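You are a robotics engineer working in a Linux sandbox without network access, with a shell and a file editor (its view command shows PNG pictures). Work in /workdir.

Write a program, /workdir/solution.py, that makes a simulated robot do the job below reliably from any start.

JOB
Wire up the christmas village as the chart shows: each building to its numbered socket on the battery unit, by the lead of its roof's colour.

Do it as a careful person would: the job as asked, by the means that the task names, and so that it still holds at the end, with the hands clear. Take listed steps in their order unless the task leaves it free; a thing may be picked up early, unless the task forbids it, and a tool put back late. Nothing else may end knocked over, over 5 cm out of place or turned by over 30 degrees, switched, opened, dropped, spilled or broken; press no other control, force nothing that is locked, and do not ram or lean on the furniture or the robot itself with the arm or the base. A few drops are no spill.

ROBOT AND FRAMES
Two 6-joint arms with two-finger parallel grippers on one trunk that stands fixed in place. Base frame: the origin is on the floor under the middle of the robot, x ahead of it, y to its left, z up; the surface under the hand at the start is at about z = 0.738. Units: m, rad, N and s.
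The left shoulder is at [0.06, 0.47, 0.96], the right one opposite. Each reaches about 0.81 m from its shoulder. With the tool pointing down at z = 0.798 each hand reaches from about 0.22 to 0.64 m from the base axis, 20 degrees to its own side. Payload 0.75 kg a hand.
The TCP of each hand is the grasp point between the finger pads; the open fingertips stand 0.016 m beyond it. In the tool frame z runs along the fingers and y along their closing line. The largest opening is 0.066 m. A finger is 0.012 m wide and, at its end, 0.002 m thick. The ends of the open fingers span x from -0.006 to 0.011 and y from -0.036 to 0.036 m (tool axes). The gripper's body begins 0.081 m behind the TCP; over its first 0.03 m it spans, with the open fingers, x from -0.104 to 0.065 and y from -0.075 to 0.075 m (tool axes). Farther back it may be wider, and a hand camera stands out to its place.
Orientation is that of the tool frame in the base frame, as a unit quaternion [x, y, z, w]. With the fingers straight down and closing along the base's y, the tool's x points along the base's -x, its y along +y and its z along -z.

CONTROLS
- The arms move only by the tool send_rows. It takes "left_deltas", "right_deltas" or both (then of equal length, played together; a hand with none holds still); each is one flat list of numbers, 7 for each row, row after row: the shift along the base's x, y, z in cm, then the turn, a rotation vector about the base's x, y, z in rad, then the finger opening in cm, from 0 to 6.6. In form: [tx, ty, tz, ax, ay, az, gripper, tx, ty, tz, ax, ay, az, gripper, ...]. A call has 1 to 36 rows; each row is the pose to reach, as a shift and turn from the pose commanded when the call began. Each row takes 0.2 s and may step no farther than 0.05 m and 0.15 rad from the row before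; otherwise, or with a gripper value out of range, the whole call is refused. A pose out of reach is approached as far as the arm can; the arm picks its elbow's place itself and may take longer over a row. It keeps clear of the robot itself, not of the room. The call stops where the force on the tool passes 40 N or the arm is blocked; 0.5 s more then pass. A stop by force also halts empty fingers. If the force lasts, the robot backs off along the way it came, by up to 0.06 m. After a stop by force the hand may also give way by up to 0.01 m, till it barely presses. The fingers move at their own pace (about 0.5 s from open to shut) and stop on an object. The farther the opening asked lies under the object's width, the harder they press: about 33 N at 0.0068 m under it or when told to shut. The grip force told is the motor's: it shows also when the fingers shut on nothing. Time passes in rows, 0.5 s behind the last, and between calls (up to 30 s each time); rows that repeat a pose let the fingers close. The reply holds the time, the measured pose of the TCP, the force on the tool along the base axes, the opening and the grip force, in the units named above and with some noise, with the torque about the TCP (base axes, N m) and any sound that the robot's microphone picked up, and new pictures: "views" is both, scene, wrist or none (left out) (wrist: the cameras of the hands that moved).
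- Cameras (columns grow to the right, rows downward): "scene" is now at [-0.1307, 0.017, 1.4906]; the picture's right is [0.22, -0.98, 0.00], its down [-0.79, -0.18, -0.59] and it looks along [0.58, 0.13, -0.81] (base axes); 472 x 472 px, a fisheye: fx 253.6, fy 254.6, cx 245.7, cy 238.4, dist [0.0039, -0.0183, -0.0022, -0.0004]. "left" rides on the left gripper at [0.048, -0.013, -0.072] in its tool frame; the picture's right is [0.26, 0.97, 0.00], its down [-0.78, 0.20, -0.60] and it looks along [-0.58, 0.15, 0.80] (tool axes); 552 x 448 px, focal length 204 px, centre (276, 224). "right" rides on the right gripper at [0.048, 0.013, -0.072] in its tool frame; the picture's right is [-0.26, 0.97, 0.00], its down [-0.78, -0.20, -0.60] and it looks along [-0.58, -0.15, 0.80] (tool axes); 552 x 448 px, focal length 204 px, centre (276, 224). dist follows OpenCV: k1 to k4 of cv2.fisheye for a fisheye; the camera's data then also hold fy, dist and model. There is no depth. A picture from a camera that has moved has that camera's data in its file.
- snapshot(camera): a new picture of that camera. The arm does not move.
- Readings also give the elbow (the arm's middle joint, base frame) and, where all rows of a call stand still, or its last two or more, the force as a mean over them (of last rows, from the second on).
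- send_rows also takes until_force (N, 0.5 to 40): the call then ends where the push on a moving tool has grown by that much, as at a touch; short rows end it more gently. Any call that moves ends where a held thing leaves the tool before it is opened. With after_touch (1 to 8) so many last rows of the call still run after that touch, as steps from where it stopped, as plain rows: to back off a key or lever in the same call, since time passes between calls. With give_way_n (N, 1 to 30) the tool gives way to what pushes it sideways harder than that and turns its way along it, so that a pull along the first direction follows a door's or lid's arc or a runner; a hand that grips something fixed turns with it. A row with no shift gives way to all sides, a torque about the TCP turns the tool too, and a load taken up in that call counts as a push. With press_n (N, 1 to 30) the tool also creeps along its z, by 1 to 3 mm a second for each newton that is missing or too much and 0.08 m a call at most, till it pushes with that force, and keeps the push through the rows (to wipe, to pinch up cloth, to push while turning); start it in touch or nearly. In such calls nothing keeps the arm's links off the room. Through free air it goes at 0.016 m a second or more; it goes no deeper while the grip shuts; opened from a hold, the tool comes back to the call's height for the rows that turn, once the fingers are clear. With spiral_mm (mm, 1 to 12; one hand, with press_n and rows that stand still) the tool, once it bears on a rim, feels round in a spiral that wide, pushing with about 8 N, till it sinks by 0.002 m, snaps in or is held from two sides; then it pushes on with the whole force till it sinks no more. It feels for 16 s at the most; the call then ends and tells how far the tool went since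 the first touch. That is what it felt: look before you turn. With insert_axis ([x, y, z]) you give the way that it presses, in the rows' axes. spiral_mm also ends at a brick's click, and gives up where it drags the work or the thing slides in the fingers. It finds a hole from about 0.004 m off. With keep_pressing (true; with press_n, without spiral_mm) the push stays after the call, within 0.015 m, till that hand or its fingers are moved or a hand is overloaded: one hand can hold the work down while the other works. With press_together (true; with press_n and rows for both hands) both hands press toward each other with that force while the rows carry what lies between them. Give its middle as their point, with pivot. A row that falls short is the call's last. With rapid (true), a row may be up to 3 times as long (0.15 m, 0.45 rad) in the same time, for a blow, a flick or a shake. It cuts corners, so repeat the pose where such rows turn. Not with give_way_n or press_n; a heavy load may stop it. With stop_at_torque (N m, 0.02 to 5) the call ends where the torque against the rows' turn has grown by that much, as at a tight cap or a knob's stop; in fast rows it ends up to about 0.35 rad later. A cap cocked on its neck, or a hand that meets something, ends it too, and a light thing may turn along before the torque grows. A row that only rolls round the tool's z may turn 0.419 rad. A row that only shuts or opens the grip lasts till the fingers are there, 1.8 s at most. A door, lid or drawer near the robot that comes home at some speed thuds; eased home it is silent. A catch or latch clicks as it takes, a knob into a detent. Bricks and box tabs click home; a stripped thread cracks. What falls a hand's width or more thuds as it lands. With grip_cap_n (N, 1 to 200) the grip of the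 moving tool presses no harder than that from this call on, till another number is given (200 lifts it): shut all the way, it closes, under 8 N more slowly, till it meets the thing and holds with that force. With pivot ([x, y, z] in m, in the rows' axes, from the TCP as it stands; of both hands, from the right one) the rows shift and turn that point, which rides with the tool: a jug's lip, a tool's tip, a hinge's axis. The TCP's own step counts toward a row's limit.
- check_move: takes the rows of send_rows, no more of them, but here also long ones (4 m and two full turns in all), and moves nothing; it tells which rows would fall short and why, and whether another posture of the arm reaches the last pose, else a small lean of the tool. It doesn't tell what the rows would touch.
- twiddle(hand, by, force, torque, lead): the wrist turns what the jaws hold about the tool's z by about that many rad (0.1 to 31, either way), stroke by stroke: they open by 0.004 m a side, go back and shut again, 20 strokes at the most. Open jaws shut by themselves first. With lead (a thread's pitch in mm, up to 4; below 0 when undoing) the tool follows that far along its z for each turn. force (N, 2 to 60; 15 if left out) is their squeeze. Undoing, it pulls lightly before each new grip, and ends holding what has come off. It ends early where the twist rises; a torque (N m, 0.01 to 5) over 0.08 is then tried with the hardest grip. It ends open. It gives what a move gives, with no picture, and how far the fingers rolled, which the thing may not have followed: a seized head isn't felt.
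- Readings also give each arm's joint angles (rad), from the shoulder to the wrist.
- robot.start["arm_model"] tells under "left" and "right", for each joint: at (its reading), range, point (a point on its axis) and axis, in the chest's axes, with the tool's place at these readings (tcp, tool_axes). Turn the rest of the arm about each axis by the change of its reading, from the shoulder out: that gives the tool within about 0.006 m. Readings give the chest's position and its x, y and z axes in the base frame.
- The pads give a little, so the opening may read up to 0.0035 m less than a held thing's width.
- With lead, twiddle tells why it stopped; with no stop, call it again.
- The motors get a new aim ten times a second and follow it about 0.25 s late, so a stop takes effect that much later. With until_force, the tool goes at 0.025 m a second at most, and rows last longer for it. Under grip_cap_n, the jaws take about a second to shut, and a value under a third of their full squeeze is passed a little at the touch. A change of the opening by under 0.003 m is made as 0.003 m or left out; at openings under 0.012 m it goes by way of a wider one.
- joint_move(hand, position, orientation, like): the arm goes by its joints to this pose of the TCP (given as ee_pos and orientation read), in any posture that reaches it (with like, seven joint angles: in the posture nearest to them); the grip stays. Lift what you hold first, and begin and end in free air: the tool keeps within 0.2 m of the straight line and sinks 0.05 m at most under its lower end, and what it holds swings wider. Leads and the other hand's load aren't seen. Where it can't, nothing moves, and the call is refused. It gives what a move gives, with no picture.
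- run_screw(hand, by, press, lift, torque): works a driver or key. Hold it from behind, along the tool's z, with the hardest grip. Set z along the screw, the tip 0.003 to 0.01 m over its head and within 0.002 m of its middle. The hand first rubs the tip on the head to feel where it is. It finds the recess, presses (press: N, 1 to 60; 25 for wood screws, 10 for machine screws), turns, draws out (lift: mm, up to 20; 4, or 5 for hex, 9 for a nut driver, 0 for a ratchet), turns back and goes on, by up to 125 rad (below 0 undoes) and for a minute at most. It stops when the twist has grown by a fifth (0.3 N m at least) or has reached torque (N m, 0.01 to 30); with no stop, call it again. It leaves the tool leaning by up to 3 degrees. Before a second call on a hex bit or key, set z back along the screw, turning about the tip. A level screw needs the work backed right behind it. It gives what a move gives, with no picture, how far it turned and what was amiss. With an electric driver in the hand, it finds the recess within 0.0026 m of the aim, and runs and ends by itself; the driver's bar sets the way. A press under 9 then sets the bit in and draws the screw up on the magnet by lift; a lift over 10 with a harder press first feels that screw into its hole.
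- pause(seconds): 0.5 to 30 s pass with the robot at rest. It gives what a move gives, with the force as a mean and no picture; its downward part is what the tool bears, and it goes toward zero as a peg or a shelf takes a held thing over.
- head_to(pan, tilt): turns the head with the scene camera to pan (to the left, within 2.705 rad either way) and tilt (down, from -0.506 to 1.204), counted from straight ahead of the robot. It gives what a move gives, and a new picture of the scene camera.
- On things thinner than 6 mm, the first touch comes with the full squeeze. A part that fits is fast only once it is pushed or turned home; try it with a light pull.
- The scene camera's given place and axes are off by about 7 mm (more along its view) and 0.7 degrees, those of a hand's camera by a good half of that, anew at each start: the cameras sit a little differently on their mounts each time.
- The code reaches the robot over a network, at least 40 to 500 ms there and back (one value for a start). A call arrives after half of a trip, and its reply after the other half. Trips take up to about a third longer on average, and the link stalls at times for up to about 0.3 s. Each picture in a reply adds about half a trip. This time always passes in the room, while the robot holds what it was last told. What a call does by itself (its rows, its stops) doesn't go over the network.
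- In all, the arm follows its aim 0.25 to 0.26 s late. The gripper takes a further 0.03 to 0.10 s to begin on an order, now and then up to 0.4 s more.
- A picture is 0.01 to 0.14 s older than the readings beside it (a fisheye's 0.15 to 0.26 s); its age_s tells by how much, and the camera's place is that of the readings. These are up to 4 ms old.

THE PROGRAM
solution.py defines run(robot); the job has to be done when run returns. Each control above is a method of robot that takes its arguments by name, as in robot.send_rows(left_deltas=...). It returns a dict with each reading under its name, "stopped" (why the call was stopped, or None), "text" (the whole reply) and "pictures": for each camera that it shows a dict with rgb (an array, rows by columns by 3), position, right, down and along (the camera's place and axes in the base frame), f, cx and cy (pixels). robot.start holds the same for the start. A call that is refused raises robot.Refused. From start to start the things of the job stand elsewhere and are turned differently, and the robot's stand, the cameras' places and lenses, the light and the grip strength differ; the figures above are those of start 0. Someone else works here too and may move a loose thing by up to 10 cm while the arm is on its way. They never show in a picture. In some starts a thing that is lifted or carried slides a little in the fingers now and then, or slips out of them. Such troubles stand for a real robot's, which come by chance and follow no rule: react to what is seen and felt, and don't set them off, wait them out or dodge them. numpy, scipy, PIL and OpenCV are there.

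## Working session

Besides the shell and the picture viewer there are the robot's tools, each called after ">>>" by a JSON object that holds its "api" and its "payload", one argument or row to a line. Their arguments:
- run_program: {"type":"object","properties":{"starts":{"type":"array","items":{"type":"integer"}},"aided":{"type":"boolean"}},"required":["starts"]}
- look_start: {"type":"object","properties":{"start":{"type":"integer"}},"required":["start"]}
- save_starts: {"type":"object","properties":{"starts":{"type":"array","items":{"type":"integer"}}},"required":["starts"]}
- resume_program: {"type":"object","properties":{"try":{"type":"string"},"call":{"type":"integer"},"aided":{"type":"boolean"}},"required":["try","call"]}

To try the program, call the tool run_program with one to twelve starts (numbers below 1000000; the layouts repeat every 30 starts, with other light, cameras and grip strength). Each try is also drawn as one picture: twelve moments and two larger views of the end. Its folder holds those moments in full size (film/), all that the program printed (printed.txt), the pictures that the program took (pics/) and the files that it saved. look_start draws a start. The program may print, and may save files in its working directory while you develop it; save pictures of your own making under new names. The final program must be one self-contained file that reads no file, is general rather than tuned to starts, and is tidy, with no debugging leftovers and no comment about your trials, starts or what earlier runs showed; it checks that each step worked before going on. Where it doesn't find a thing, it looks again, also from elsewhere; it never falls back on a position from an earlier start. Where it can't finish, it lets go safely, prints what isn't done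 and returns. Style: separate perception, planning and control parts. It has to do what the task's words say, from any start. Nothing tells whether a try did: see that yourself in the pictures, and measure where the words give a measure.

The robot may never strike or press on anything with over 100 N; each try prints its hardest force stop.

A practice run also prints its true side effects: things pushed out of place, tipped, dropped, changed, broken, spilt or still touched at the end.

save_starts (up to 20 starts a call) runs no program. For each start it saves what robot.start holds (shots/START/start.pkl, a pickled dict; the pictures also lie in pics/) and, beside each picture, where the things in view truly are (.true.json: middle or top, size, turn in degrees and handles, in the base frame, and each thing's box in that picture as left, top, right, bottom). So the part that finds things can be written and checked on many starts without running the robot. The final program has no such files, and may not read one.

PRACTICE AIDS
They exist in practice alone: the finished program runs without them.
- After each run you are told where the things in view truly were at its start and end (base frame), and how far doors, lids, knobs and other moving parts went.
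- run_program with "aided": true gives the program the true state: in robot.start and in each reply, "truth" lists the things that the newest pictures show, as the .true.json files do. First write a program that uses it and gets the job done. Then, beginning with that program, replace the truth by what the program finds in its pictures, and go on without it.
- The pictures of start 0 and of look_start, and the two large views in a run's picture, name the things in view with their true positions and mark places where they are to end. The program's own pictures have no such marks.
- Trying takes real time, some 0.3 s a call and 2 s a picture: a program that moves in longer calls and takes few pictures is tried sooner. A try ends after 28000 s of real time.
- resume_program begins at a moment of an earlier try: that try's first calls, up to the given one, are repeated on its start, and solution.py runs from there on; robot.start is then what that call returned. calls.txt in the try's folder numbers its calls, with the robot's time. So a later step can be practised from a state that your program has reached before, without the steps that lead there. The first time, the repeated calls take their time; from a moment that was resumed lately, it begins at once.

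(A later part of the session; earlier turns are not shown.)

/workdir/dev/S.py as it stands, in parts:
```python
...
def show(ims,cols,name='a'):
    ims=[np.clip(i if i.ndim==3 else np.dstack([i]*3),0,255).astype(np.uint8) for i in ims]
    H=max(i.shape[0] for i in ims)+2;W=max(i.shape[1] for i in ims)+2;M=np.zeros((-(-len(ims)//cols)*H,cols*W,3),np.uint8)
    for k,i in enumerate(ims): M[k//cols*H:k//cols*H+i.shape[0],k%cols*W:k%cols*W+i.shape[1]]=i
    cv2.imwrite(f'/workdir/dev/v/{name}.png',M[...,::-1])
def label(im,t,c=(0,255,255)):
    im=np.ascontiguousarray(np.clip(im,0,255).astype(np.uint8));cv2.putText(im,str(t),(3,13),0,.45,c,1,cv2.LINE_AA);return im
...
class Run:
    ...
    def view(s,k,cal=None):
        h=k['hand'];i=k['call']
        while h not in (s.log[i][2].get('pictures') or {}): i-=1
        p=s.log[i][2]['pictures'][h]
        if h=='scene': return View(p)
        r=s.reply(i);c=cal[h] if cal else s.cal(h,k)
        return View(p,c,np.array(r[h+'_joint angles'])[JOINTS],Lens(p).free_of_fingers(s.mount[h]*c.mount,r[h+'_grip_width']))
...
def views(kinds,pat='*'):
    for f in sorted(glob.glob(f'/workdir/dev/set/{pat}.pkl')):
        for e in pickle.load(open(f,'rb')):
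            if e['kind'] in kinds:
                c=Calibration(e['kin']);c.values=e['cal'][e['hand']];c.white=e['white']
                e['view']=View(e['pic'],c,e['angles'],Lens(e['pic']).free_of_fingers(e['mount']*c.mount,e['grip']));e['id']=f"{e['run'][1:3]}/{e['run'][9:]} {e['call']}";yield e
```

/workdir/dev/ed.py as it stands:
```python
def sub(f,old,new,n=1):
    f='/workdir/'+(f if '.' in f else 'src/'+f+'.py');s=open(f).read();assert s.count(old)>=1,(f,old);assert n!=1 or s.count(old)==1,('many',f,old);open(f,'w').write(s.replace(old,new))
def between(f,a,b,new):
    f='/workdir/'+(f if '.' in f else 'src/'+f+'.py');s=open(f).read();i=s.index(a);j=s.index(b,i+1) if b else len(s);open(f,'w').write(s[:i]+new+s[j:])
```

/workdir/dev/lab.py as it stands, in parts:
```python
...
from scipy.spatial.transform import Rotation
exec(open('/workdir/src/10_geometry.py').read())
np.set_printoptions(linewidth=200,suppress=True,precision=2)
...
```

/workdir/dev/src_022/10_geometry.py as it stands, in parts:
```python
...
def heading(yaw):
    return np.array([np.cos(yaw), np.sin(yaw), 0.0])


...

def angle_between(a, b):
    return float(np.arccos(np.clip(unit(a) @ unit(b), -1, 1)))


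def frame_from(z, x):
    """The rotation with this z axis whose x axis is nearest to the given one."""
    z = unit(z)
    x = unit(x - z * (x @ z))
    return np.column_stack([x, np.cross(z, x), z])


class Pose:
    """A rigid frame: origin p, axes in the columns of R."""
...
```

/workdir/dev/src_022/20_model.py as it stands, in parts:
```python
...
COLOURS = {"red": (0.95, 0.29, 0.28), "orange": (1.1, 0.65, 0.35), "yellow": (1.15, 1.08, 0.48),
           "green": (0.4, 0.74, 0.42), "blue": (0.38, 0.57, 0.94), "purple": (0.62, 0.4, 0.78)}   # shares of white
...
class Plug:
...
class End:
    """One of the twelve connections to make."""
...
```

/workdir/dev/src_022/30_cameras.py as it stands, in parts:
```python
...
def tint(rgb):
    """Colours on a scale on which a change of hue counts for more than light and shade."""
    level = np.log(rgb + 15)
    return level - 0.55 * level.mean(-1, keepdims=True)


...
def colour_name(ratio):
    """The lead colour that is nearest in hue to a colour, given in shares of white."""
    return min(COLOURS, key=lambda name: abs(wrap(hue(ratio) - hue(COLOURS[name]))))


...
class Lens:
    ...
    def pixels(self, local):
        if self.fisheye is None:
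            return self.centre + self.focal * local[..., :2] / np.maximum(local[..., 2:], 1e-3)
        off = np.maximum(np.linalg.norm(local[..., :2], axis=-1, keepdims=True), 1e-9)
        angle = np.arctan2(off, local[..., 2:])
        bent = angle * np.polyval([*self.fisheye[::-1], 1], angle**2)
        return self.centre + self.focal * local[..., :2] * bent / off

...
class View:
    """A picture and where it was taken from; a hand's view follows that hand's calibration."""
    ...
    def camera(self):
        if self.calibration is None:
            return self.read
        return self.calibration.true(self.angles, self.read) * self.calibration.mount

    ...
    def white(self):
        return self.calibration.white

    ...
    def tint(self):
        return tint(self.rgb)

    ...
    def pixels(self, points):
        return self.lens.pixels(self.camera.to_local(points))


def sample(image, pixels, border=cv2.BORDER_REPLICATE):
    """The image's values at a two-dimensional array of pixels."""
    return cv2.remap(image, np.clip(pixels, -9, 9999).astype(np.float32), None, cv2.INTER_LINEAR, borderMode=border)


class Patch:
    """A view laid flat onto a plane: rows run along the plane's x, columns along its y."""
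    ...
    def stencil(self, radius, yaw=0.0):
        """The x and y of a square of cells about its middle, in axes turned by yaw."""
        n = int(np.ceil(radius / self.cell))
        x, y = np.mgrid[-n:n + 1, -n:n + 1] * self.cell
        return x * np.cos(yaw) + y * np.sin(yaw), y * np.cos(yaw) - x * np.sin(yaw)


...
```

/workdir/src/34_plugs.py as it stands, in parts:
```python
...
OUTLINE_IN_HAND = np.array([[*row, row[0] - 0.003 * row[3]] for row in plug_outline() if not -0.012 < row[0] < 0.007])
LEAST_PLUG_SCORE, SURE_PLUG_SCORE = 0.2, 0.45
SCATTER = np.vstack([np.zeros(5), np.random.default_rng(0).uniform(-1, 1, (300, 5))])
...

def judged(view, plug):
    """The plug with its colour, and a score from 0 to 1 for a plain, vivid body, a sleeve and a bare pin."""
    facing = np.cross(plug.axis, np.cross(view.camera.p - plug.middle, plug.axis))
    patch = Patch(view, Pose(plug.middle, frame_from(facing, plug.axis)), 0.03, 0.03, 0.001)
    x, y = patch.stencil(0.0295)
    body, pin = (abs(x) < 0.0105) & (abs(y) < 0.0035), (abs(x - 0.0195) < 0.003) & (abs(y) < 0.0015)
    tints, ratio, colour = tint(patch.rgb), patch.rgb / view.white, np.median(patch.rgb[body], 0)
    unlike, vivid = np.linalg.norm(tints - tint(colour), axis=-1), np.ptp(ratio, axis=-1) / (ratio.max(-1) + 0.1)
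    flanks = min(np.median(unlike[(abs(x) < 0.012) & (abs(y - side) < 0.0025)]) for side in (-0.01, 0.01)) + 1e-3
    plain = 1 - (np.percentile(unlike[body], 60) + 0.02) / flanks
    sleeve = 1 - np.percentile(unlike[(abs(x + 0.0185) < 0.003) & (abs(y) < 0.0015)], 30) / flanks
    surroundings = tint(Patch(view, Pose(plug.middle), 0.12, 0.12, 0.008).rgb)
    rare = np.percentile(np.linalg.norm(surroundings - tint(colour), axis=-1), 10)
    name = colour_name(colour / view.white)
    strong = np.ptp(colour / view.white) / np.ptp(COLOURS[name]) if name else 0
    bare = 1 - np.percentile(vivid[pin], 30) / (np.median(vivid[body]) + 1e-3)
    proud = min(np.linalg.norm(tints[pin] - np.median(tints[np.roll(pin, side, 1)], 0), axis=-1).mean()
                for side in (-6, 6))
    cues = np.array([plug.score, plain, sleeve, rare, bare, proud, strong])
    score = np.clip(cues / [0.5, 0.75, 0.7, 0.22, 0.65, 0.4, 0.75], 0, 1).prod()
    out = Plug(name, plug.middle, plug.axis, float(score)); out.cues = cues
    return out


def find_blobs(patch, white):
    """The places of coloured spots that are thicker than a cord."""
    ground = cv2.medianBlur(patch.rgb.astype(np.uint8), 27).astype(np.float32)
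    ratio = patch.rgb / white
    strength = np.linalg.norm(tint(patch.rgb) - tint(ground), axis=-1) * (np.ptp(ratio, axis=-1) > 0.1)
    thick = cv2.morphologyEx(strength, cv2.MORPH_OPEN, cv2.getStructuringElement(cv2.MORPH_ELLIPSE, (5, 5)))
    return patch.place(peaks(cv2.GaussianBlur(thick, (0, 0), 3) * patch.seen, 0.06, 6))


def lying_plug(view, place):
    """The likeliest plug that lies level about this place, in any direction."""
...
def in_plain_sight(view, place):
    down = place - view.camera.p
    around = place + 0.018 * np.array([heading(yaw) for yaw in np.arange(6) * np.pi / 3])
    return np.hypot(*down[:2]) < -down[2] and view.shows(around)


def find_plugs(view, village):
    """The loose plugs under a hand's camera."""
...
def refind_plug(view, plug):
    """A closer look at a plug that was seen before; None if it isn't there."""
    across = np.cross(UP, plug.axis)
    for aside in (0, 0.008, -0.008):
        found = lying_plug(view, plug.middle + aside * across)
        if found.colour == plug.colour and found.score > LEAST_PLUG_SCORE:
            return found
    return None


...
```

```bash
cd /workdir && cat dev/pluglab.py dev/plugfit.py dev/plugset.py | head -220
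```

```text
from S import *
R=pickle.load(open('/tmp/R.pkl','rb'));G={}
for r in R: G.setdefault(r['id'],[]).append(r)
soft=lambda r:np.clip(r['cues']/[0.5,0.75,0.7,0.22,0.65,0.4,0.75],[0,.6,.3,.3,.05,.05,.05],1).prod()*r['fit']
for g in G.values():
    for r in g: r['lab']='false'
    for r in sorted(g,key=soft,reverse=True):
        if r['lab']=='false' and (r['score']>.7 or (r['d']<.014 and r['t']['tilt']>45 and r['t']['name'][:-5]==r['name'])):
            for o in g:
                d=np.linalg.norm(o['middle']-r['middle'])
                if d<.02 and o['lab']=='false': o['lab']='same' if d<.003 and o['axis']@r['axis']>.98 else 'misfit'
            r['lab']='true'
def tile(r,t): return label(cv2.resize(r['rgb'].astype(np.float32)[::-1,12:-12],None,fx=1.6,fy=1.6),t)
def report(f,n=50):
    for r in R: r['s']=f(r)
    T=sorted([r for r in R if r['lab']=='true'],key=lambda r:r['s']);F=sorted([r for r in R if r['lab']=='false'],key=lambda r:-r['s'])
    F=[r for i,r in enumerate(F[:600]) if not any(o['id']==r['id'] and np.linalg.norm(o['middle']-r['middle'])<.011 for o in F[:i])]
    M=[o for r in T for o in G[r['id']] if o['lab']=='misfit' and o['s']>r['s'] and np.linalg.norm(o['middle']-r['middle'])<.02]
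    print(len(T),'true; below / false above:',[(t,sum(r['s']<t for r in T),sum(r['s']>t for r in F)) for t in (.1,.2,.3,.4,.5,.6,.7)],'misfit wins',len(M))
    show([tile(r,'%.2f'%r['s']) for r in T[:n]+F[:n+25]+M[:25]],25);return T,F
if __name__=='__main__':
    T,F=report(lambda r:np.clip(r['cues']/[0.5,0.75,0.7,0.22,0.65,0.4,0.75],[0,1,0,0,0,0,0],1).prod())
from pluglab import *
from scipy.optimize import minimize
x,y=np.mgrid[-40:41,-30:31]*.001
body,pin=(abs(x)<.0105)&(abs(y)<.0035),(abs(x-.0195)<.003)&(abs(y)<.0015)
def feats(r):
    rgb=r['rgb'].astype(np.float32);tints,ratio,colour=tint(rgb),rgb/r['white'],np.median(rgb[body],0)
    unlike,vivid=np.linalg.norm(tints-tint(colour),axis=-1),np.ptp(ratio,axis=-1)/(ratio.max(-1)+.1)
    fl=[np.median(unlike[(abs(x)<.012)&(abs(y-s)<.0025)]) for s in (-.01,.01)]
    c=r['cues'];name=r['name'];hd=abs(wrap(hue(ratio)-hue(colour/r['white'])))
    return dict(fit=c[0],plain=c[1],sleeve=c[2],rare=c[3],bare=c[4],proud=c[5],strong=c[6],plainabs=-np.percentile(unlike[body],60),plain80=-np.percentile(unlike[body],80),flank=min(fl),
      sleeveabs=-np.percentile(unlike[(abs(x+.0185)<.003)&(abs(y)<.0015)],30),hue=-abs(wrap(hue(colour/r['white'])-hue(COLOURS[name]))),huespread=-np.percentile(hd[body],70),
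      bright=(colour/r['white']).sum()/sum(COLOURS[name]),shine=np.percentile(ratio[pin].min(-1),85),rough=np.std(np.log(rgb[pin].mean(-1)+15)),
      neck=min(np.median(unlike[(abs(x+.02)<.003)&(abs(y-s)<.0011)]) for s in (-.006,.006)),rare3=np.percentile(np.linalg.norm(tint(r['around'].astype(np.float32))-tint(colour),axis=-1),4),
      lift=np.log(colour.mean()+15)-np.log(np.median(r['around'].mean(-1))+15),
      full=np.percentile(np.minimum(*[(unlike[29:52,30+s*9]-unlike[29:52,30+s*4])/(unlike[29:52,30+s*9]+unlike[29:52,30+s*4]+.1) for s in (1,-1)]),75),
      fullabs=-np.percentile(unlike[29:52,26:35].max(1),25),fullhue=-np.percentile(hd[29:52,26:35].max(1),25),
      pinend=np.linalg.norm(np.median(tints[pin],0)-np.median(tints[np.roll(pin,9,0)],0)))
noplain=lambda r:np.clip(r['cues']/[0.5,0.75,0.7,0.22,0.65,0.4,0.75],[0,1,0,0,0,0,0],1).prod()
for r in R:
    if r['lab']=='true' and noplain(r)<.075: r['lab']='unsure'
    if r['lab']=='false' and ((r['d']<.03 and r['t']['name'][:-5]==r['name']) or (r['id'].startswith('24/43') and r['name']=='purple') or r['score']>.55): r['lab']='unsure'
    r['F']=feats(r)
names=list(R[0]['F']);D=[r for r in R if r['lab'] in('true','false') or (r['lab']=='misfit' and any(o['lab']=='true' and np.linalg.norm(o['middle']-r['middle'])<.02 and o['axis']@r['axis']<.9 for o in G[r['id']]))]
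X=np.array([[r['F'][n] for n in names] for r in D]);Y=np.array([r['lab']=='true' for r in D]);mu,sd=X[Y].mean(0),X[Y].std(0);Z=(X-mu)/sd
Wt=np.where(Y&(X[:,names.index('flank')]<.4)&(X[:,names.index('plain80')]>-.3),6.,np.where(Y,1.5,1))
pickle.dump((names,X,Y,Wt),open('/tmp/X.pkl','wb'))
def fit(idx):
    z=Z[:,idx];n=len(idx)
    def L(p):
        a=z*p[:n]+p[n:];lp=-np.logaddexp(0,-a).sum(1);P=np.exp(lp);g=(Wt*np.where(Y,-P/(P+.003),P/(1.003-P)))[:,None]/(1+np.exp(np.clip(a,-30,30)))
        return -(Wt*np.log(np.where(Y,P+.003,1.003-P))).sum()+1.5*(p[:n]**2).sum(),np.r_[(g*z).sum(0)+3*p[:n],g.sum(0)]
    o=minimize(L,np.r_[np.ones(n),np.full(n,3.)],jac=True,method='L-BFGS-B');return o.fun,o.x
idx=[]
for _ in range(10):
    f,p,i=min((*fit(idx+[i]),i) for i in range(len(names)) if i not in idx);idx.append(i);print(names[i],round(f),end='; ')
    if len(idx)==8: keep=(list(idx),p)
idx,p=keep;n=len(idx);w=sd[idx]/p[:n];mid=mu[idx]-p[n:]*w;print();print({names[i]:(round(float(m),3),round(float(s),3)) for i,m,s in zip(idx,mid,w)})
report(lambda r:np.prod(1/(1+np.exp(np.clip((mid-[r['F'][names[i]] for i in idx])/w,-30,30)))),25)
from S import *
import S
from multiprocessing import Pool
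cv2.setNumThreads(1)
def one(run):
    out=[];miss=[];j0=S.judged;got=[]
    def spy(v,p):
        r=j0(v,p);got.append((p,r));return r
    S.judged=spy
    for e in views(['leads','pick'],run):
        v,vil=e['view'],e['village'];got.clear();T=[t for t in e['truth'] if 'plug' in t['name']]
        if e['kind']=='leads':
            find_plugs(v,vil)
            for t in T:
                c=np.array(t['centre'])
                if t['tilt']>45 and all(in_plain_sight(v,c+.012*heading(a)) for a in range(6)) and not any(np.linalg.norm((p.middle-c)[:2])<.016 for p,_ in got): miss.append((e['id'],t['name'][:-5],t['tilt']))
        else: lying_plug(v,e['plug'].middle)
        for p,pl in got:
            if p.score<.17 or pl.cues[6]<.3: continue
            t=min(T,key=lambda t:np.linalg.norm((t['centre']-pl.middle)[:2]),default=None);d=1 if t is None else np.linalg.norm((t['centre']-pl.middle)[:2])
            facing=np.cross(p.axis,np.cross(v.camera.p-p.middle,p.axis))
            out.append(dict(id=e['id'],kind=e['kind'],d=d,t=t,name=pl.colour,score=pl.score,fit=p.score,cues=getattr(pl,'cues',None),middle=p.middle,axis=p.axis,white=v.white,
              rgb=Patch(v,Pose(p.middle,frame_from(facing,p.axis)),.04,.03,.001).rgb.astype(np.uint8),around=Patch(v,Pose(p.middle),.12,.12,.008).rgb.astype(np.uint8)))
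    S.judged=j0
    return out,miss
if __name__=='__main__':
    with Pool(2) as p: O=p.map(one,[os.path.basename(f)[:-4] for f in sorted(glob.glob('set/*.pkl'))],1)
    R=sum((o[0] for o in O),[]);pickle.dump(R,open('/tmp/R.pkl','wb'));print(len(R),'missed',sum((o[1] for o in O),[]))
```

```bash
cd /workdir/dev && cat > e.py <<'E'
from ed import *
between('34_plugs','def judged(','def find_blobs','''def judged(view, plug):
    """The plug with its colour, and a score from 0 to 1 for a plain, vivid body, a sleeve and a bare pin."""
    facing = np.cross(plug.axis, np.cross(view.camera.p - plug.middle, plug.axis))
    patch = Patch(view, Pose(plug.middle, frame_from(facing, plug.axis)), 0.03, 0.03, 0.001)
    x, y = patch.stencil(0.0295)
    body = (abs(x) < 0.0105) & (abs(y) < 0.0035)
    pin, sleeve = ((abs(x - at) < 0.003) & (abs(y) < 0.0015) for at in (0.0195, -0.0185))
    flanks = [(abs(x) < 0.012) & (abs(y - side) < 0.0025) for side in (-0.01, 0.01)]
    tints, ratio = tint(patch.rgb), patch.rgb / view.white
    colour = np.median(ratio[body], 0)
    name = colour_name(colour)
    unlike = np.linalg.norm(tints - tint(colour * view.white), axis=-1)
    vivid = np.ptp(ratio, axis=-1) / (ratio.max(-1) + 0.1)
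    proud = min(np.linalg.norm(tints[pin] - np.median(tints[np.roll(pin, side, 1)], 0), axis=-1).mean()
                for side in (-6, 6))
    cues = [ramp(plug.score, 0.2, 0.45),
            ramp(np.ptp(colour) / np.ptp(COLOURS[name]), 0.45, 0.75),
            ramp(colour.sum() / sum(COLOURS[name]), 0.3, 0.65, 0.2),
            ramp(min(np.median(unlike[flank]) for flank in flanks), 0.08, 0.38),
            ramp(np.percentile(unlike[body], 60), 0.6, 0.22, 0.2),
            ramp(np.percentile(unlike[sleeve], 30), 0.6, 0.25, 0.4),
            ramp(np.percentile(vivid[pin], 30) / (np.median(vivid[body]) + 1e-3), 0.9, 0.3, 0.15),
            ramp(proud, 0.05, 0.35, 0.2)]
    return Plug(name, plug.middle, plug.axis, float(np.prod(cues)))


''')
sub('10_geometry','def angle_between','''def ramp(value, none, full, least=0.0):
    """The share, from least to 1, of the way from none to full at which a value lies."""
    return np.clip((value - none) / (full - none), least, 1)


def angle_between''')
sub('34_plugs','LEAST_PLUG_SCORE, SURE_PLUG_SCORE = 0.2, 0.45','LEAST_PLUG_SCORE, SURE_PLUG_SCORE = 0.15, 0.45')
sub('34_plugs','found.colour == plug.colour and found.score > LEAST_PLUG_SCORE:','found.colour == plug.colour and found.score > LEAST_PLUG_SCORE / 2:')
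E
python3 e.py && cat > plugtest.py <<'E'
from S import *
from multiprocessing import Pool
cv2.setNumThreads(1)
def tile(v,m,a,t):
    facing=np.cross(a,np.cross(v.camera.p-m,a))
    return label(cv2.resize(Patch(v,Pose(m,frame_from(facing,a)),.04,.022,.001).rgb[::-1],None,fx=1.6,fy=1.6),t)
def one(run):
    tp=[];fp=[];miss=[];rf=[]
    for e in views(['leads','pick'],run):
        v,vil=e['view'],e['village'];T=[t for t in e['truth'] if 'plug' in t['name']]
        vil.seated=set(End(s.colour,s.at_unit) for s in vil.seated)
        if e['kind']=='leads':
            F=find_plugs(v,vil)
            for p in F:
                ok=any(t['name'][:-5]==p.colour and np.linalg.norm((t['centre']-p.middle)[:2])<.016 for t in T)
                (tp if ok else fp).append((p.score,e['id'],p.colour,tile(v,p.middle,p.axis,'%.2f'%p.score)) if not ok or p.score<.5 else (p.score,e['id'],p.colour,None))
            for t in T:
                c=np.array(t['centre'])
                if t['tilt']>45 and all(in_plain_sight(v,c+.012*heading(a)) for a in range(6)) and not any(np.linalg.norm((p.middle-c)[:2])<.016 for p in F): miss.append((e['id'],t['name'][:-5],t['tilt'],tile(v,c,heading(0),'miss')))
        else:
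            f=refind_plug(v,e['plug'])
            if f is None or angle_between(f.axis,e['plug'].axis)>.4: rf.append((e['id'],e['plug'].colour,f and round(f.score,2),tile(v,e['plug'].middle,e['plug'].axis,'re')))
    return tp,fp,miss,rf
if __name__=='__main__':
    with Pool(2) as p: O=p.map(one,[os.path.basename(f)[:-4] for f in sorted(glob.glob(f'set/{sys.argv[1] if len(sys.argv)>1 else ""}*.pkl'))],1)
    tp,fp,miss,rf=[sum((o[i] for o in O),[]) for i in range(4)]
    tp.sort(key=lambda r:r[0]);fp.sort(key=lambda r:-r[0])
    print(len(tp),'true',[(t,sum(r[0]<t for r in tp),sum(r[0]>t for r in fp)) for t in (.15,.2,.3,.45,.6,.8)]);print('miss',[m[:3] for m in miss]);print('refind',[m[:3] for m in rf])
    F=[r for r in fp if r[0]<.8]
    show([r[3] for r in tp[:20] if r[3] is not None]+[r[3] for r in miss[:20]]+[r[3] for r in rf[:20]]+[r[3] for r in F[:50]],20)
E
time python3 plugtest.py
```

```text
756 true [(0.15, 0, 66), (0.2, 11, 51), (0.3, 24, 38), (0.45, 49, 28), (0.6, 74, 25), (0.8, 124, 24)]
miss [('22/30 268', 'yellow', 90), ('22/30 1025', 'yellow', 90), ('22/30 1033', 'yellow', 90), ('22/30 1036', 'yellow', 90), ('22/30 1158', 'yellow', 90), ('24/37 152', 'orange', 90), ('24/37 226', 'blue', 90), ('24/37 326', 'orange', 90), ('24/37 370', 'orange', 90), ('24/37 767', 'yellow', 90), ('24/37 801', 'yellow', 90), ('24/37 801', 'orange', 90), ('24/37 807', 'yellow', 90), ('24/37 824', 'yellow', 90), ('24/37 830', 'yellow', 90), ('24/37 833', 'orange', 90), ('24/37 854', 'yellow', 90), ('24/37 899', 'yellow', 90), ('24/38 387', 'red', 90), ('24/38 458', 'red', 90), ('24/38 601', 'orange', 90), ('24/40 419', 'yellow', 90), ('24/41 596', 'yellow', 90), ('24/42 439', 'red', 62), ('24/42 504', 'red', 62), ('24/43 1206', 'red', 90), ('24/43 1218', 'red', 90), ('24/43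 1221', 'red', 90), ('24/43 1230', 'yellow', 90), ('24/43 1236', 'red', 90), ('24/43 1296', 'red', 90), ('24/43 1305', 'red', 90), ('24/43 1528', 'red', 90), ('24/43 1573', 'red', 90), ('24/43 1576', 'red', 90), ('24/44 521', 'yellow', 90), ('24/44 649', 'green', 90), ('24/44 835', 'yellow', 90), ('24/45 289', 'orange', 90)]
refind [('22/30 1041', 'yellow', None), ('24/38 391', 'red', None), ('24/38 447', 'red', None), ('24/43 805', 'red', None), ('24/43 960', 'purple', None), ('24/43 988', 'purple', None), ('24/43 1450', 'purple', 0.25), ('24/44 847', 'yellow', None), ('24/44 861', 'yellow', None), ('24/44 873', 'yellow', None), ('24/44 885', 'yellow', None)]
real	4m12.093s
user	8m4.874s
sys	0m3.491s
```

View /workdir/dev/v/a.png

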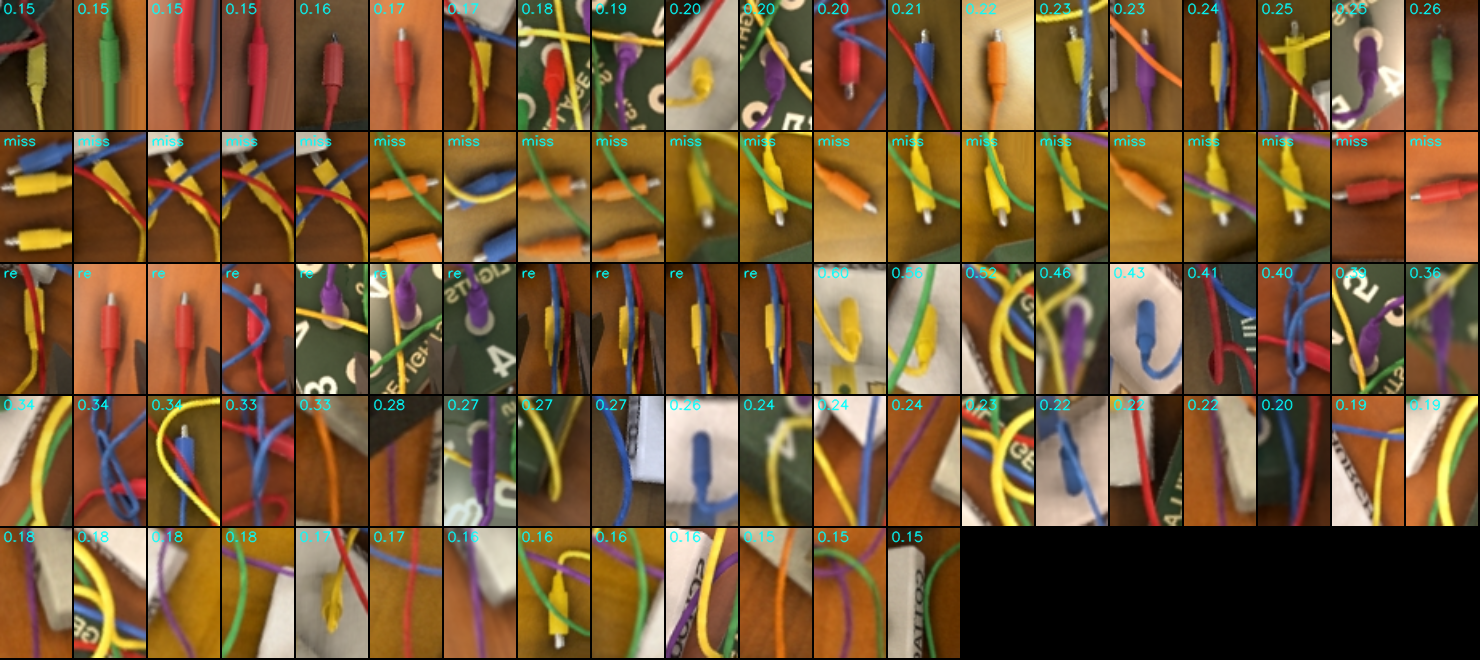

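```bash
cd /workdir/dev && cat > t.py <<'E'
from S import *
import S
want={'24/38':(387,458,391,447,601),'24/37':(152,801,833,807),'24/45':(289,),'24/41':(596,),'24/40':(419,),'24/44':(649,521)}
r0=S.ramp;C=[]
def spy(*a):
    v=r0(*a);C.append((a[0],v));return v
S.ramp=spy
j0=S.judged;got=[]
def spyj(v,p):
    C.clear();r=j0(v,p);got.append((r,np.array(C)));return r
S.judged=spyj
ims=[]
for run,calls in want.items():
  for e in views(['leads','pick'],'024_start'+run[3:]):
    if e['call'] not in calls: continue
    v=e['view'];got.clear()
    F=find_plugs(v,e['village']) if e['kind']=='leads' else [p for p in [refind_plug(v,e['plug'])] if p]
    for t in e['truth']:
        if 'plug' not in t['name'] or t['tilt']<45: continue
        c=np.array(t['centre'])
        if (in_plain_sight(v,c) if e['kind']=='leads' else np.linalg.norm(c-e['plug'].middle)<.016) and not any(np.linalg.norm((p.middle-c)[:2])<.016 for p in F):
            print(e['id'],t['name'],'white',v.white)
            G=sorted([g for g in got if np.linalg.norm((g[0].middle-c)[:2])<.02],key=lambda g:-g[1][0,0])[:2]
            for r,c_ in G: print('   ',r.colour,round(r.score,2),np.round((r.middle-c)*1e3),c_[:,0],c_[:,1])
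            P=Patch(v,Pose(c),.04,.04,.0005);ims.append(label(P.rgb,e['id']))
show(ims,8)
E
python3 t.py
```

```text
24/38 387 red plug white [251.59 236.46 218.77]
    red 0.02 [ 6. 10.  0.] [0.27 0.79 0.75 0.37 0.09 0.1  0.94 0.2 ] [0.29 1.   1.   0.98 1.   1.   0.15 0.51]
    red 0.01 [ 5. 10.  0.] [0.24 0.79 0.75 0.37 0.09 0.25 0.92 0.08] [0.17 1.   1.   0.98 1.   0.99 0.15 0.2 ]
24/38 391 red plug white [251.59 236.46 218.77]
    red 0.0 [ 1. 12.  0.] [0.25 0.75 0.91 0.27 0.17 0.15 1.   0.08] [0.21 0.99 1.   0.65 1.   1.   0.15 0.2 ]
    orange 0.0 [14. -3.  0.] [0.25 0.61 0.71 0.12 0.1  0.03 1.07 0.05] [0.2  0.53 1.   0.14 1.   1.   0.15 0.2 ]
24/38 447 red plug white [251.59 236.46 218.77]
    red 0.01 [-2. -1.  0.] [0.27 0.79 0.96 0.31 0.13 0.24 0.91 0.18] [0.28 1.   1.   0.75 1.   1.   0.15 0.44]
    red 0.05 [5. 0. 0.] [0.25 0.87 0.84 0.39 0.18 0.05 0.54 0.2 ] [0.18 1.   1.   1.   1.   1.   0.6  0.5 ]
24/38 458 red plug white [251.59 236.46 218.77]
    red 0.03 [4. 8. 0.] [0.25 0.94 0.93 0.37 0.14 0.06 1.01 0.36] [0.21 1.   1.   0.96 1.   1.   0.15 1.  ]
    red 0.03 [4. 0. 0.] [0.25 0.95 0.91 0.39 0.15 0.04 0.66 0.15] [0.2  1.   1.   1.   1.   1.   0.4  0.32]
24/38 601 orange plug white [187.91 175.68 142.53]
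    orange 0.04 [-1. -9.  0.] [0.35 0.83 0.58 0.38 0.3  0.04 0.99 0.24] [0.62 1.   0.8  1.   0.79 1.   0.15 0.62]
    orange 0.03 [-13.  -3.   0.] [0.33 0.85 0.6  0.22 0.08 0.09 1.02 0.58] [0.52 1.   0.86 0.45 1.   1.   0.15 1.  ]
24/37 152 orange plug white [231.36 222.92 207.33]
    yellow 0.01 [ 1. 11.  2.] [0.3  0.54 0.43 0.27 0.38 0.28 0.59 0.82] [0.41 0.29 0.37 0.62 0.58 0.9  0.52 1.  ]
24/37 801 yellow plug white [231.36 222.92 207.33]
    yellow 0.0 [16. -7.  2.] [0.28 0.94 0.5  0.63 0.65 0.54 0.83 0.41] [0.32 1.   0.57 1.   0.2  0.4  0.15 1.  ]
    yellow 0.0 [-9.  7.  2.] [0.25 0.56 0.32 0.24 0.54 0.14 1.16 0.1 ] [0.21 0.36 0.2  0.54 0.2  1.   0.15 0.2 ]
24/37 801 orange plug white [231.36 222.92 207.33]
    orange 0.01 [11.  1.  2.] [0.28 0.64 0.47 0.36 0.24 0.4  0.94 0.34] [0.31 0.65 0.5  0.92 0.94 0.58 0.15 0.97]
    orange 0.02 [14. -7.  2.] [0.27 0.81 0.52 0.42 0.25 0.24 1.   0.38] [0.29 1.   0.62 1.   0.91 1.   0.15 1.  ]
24/37 807 yellow plug white [231.36 222.92 207.33]
    yellow 0.01 [ 1. -8.  2.] [0.27 0.77 0.41 0.14 0.43 0.14 0.12 0.72] [0.3  1.   0.31 0.2  0.46 1.   1.   1.  ]
    yellow 0.0 [17. -8.  2.] [0.27 0.86 0.51 0.45 0.55 0.59 0.83 0.29] [0.27 1.   0.59 1.   0.2  0.4  0.15 0.79]
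24/37 833 orange plug white [231.36 222.92 207.33]
    orange 0.02 [14. -5.  2.] [0.35 0.74 0.45 0.44 0.21 0.16 0.97 0.23] [0.61 0.96 0.42 1.   1.   1.   0.15 0.61]
    orange 0.03 [17. -8.  2.] [0.32 0.73 0.46 0.38 0.26 0.08 0.97 0.51] [0.47 0.93 0.47 1.   0.9  1.   0.15 1.  ]
24/45 289 orange plug white [226.8  206.44 192.88]
24/41 596 yellow plug white [173.43 159.98 147.96]
    orange 0.0 [ 9. -4. -2.] [0.43 0.25 0.22 1.07 0.1  0.14 1.13 0.08] [0.91 0.   0.2  1.   1.   1.   0.15 0.2 ]
    orange 0.0 [ 9. -7. -2.] [0.41 0.27 0.24 1.   0.1  0.17 1.14 0.08] [0.85 0.   0.2  1.   1.   1.   0.15 0.2 ]
24/40 419 yellow plug white [194.55 188.85 175.81]
    green 0.0 [ 4. -3. -1.] [0.33 0.34 0.76 0.55 0.69 0.48 1.19 0.17] [0.53 0.   1.   1.   0.2  0.4  0.15 0.39]
    yellow 0.0 [-8. 14. -1.] [0.32 0.07 0.45 0.77 0.65 0.24 1.02 0.11] [0.48 0.   0.44 1.   0.2  1.   0.15 0.21]
24/44 521 yellow plug white [205.97 188.34 167.5 ]
    yellow 0.04 [ 4. -6.  3.] [0.35 0.82 0.44 0.42 0.52 0.31 0.05 1.21] [0.58 1.   0.4  1.   0.21 0.82 1.   1.  ]
    yellow 0.03 [ 8. -3.  3.] [0.25 1.   0.84 0.96 0.35 0.68 0.59 0.83] [0.22 1.   1.   1.   0.65 0.4  0.51 1.  ]
24/44 649 green plug white [205.97 188.34 167.5 ]
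    orange 0.0 [ -8. -18.   3.] [0.33 0.57 0.41 0.2  0.1  0.04 0.91 0.13] [0.53 0.4  0.31 0.41 1.   1.   0.15 0.28]
```

View /workdir/dev/v/a.png

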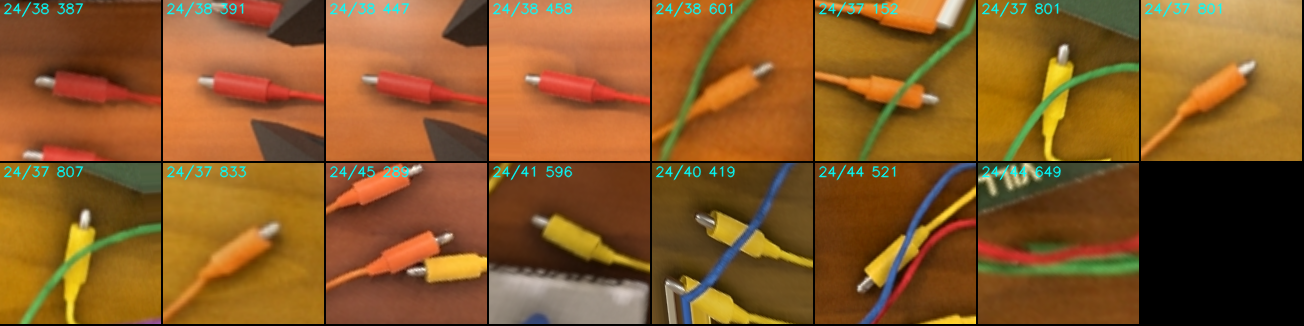

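```bash
cd /workdir/dev && cat > hardset.py <<'E'
"""views with hard plugs -> /tmp/hard.pkl"""
from S import *
from multiprocessing import Pool
cv2.setNumThreads(1)
def one(run):
    out=[]
    for e in views(['leads','pick'],run):
        v,vil=e['view'],e['village'];T=[t for t in e['truth'] if 'plug' in t['name'] and t['tilt']>70]
        if e['id'].startswith('24/43') and e['call']>900: continue
        for t in T:
            c=np.array(t['centre'])
            if not (all(in_plain_sight(v,c+.012*heading(a)) for a in range(6)) if e['kind']=='leads' else np.linalg.norm(c-e['plug'].middle)<.016): continue
            if abs(c[2]-vil.table-.006)>.008: continue
            c[2]=vil.table+.006
            p=lying_plug(v,c)
            if p.score<.7 or p.colour!=t['name'][:-5]: out.append((e['id'],dict(pic=e['pic'],cal=v.calibration,angles=v.angles),c,t['name'][:-5]))
    return out
if __name__=='__main__':
    with Pool(2) as p: O=sum(p.map(one,[os.path.basename(f)[:-4] for f in sorted(glob.glob('set/*.pkl'))],1),[])
    pickle.dump(O,open('/tmp/hard.pkl','wb'));print(len(O))
E
time python3 hardset.py
cat > t.py <<'E'
from S import *
import S
from multiprocessing import Pool
cv2.setNumThreads(1)
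H=pickle.load(open('/tmp/hard.pkl','rb'))
def mk(kh,ks,kb,s0=.3):
    def f(rgb):
        r,g,b=np.moveaxis(rgb,-1,0);a=np.stack([(2*r-g-b)/2,np.sqrt(3)*(g-b)/2],-1).astype(np.float32)/(rgb.max(-1,keepdims=True)+15)
        s=np.linalg.norm(a,axis=-1,keepdims=True)
        return np.concatenate([a*(kh/np.maximum(s,s0)+ks),kb*np.log(rgb.max(-1,keepdims=True)+15)],-1).astype(np.float32)
    return f
o0=S.outline_scores
def run(a):
    name,par,wp=a;f=tint if par is None else mk(*par);out=[]
    for id,d,c,col in H:
        v=View(d['pic'],d['cal'],d['angles']);v.__dict__['tint']=f(v.rgb if par is None else v.rgb/v.white.astype(np.float32)*v.white.mean())
        ratio=v.rgb/v.white;viv=(np.ptp(ratio,axis=-1)/(ratio.max(-1)+.1)).astype(np.float32)
        def o(lens,tints,middles,axes,outline,gap):
            s=o0(lens,tints,middles,axes,outline,gap)
            x=sample(viv,lens.pixels(middles[:,None]+np.array([-.019,-.008,0,.008,.0165,.0185,.0205])[:,None]*axes[:,None]))
            return s*(1-wp)+wp*np.clip(1-x[:,4:].mean(1)/(x[:,:4].mean(1)+.01),0,1)
        S.outline_scores=o
        p=lying_plug(v,c);out.append(p.score*(p.colour==col))
    return np.array(out)
V=[('old',None,0),('old+pin',None,.25),('h1',(1.5,0,.6),0),('h1+pin',(1.5,0,.6),.25),('h2+pin',(1.5,1,1.),.25),('h3+pin',(2.5,0,1.),.25),('h4+pin',(2.5,0,.5),.25),('h2+pin15',(1.5,1,1.),.15)]
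with Pool(2) as p:
    for a,s in zip(V,p.map(run,V,1)): print(a,[(t,int((s<t).sum())) for t in (.08,.15,.3,.45,.6)],s.mean().round(3))
E
time python3 t.py
```

```text
196
('old', None, 0) [(0.08, 91), (0.15, 101), (0.3, 119), (0.45, 139), (0.6, 168)] 0.241
('old+pin', None, 0.25) [(0.08, 47), (0.15, 54), (0.3, 67), (0.45, 90), (0.6, 112)] 0.496
('h1', (1.5, 0, 0.6), 0) [(0.08, 59), (0.15, 62), (0.3, 76), (0.45, 97), (0.6, 124)] 0.454
('h1+pin', (1.5, 0, 0.6), 0.25) [(0.08, 34), (0.15, 40), (0.3, 52), (0.45, 78), (0.6, 102)] 0.558
('h2+pin', (1.5, 1, 1.0), 0.25) [(0.08, 36), (0.15, 41), (0.3, 54), (0.45, 81), (0.6, 99)] 0.547
('h3+pin', (2.5, 0, 1.0), 0.25) [(0.08, 33), (0.15, 39), (0.3, 53), (0.45, 79), (0.6, 101)] 0.557
('h4+pin', (2.5, 0, 0.5), 0.25) [(0.08, 35), (0.15, 39), (0.3, 51), (0.45, 75), (0.6, 97)] 0.567
('h2+pin15', (1.5, 1, 1.0), 0.15) [(0.08, 42), (0.15, 49), (0.3, 60), (0.45, 85), (0.6, 107)] 0.523
real	0m18.174s
user	0m32.257s
sys	0m3.127s

real	1m9.924s
user	2m13.776s
sys	0m2.500s
```

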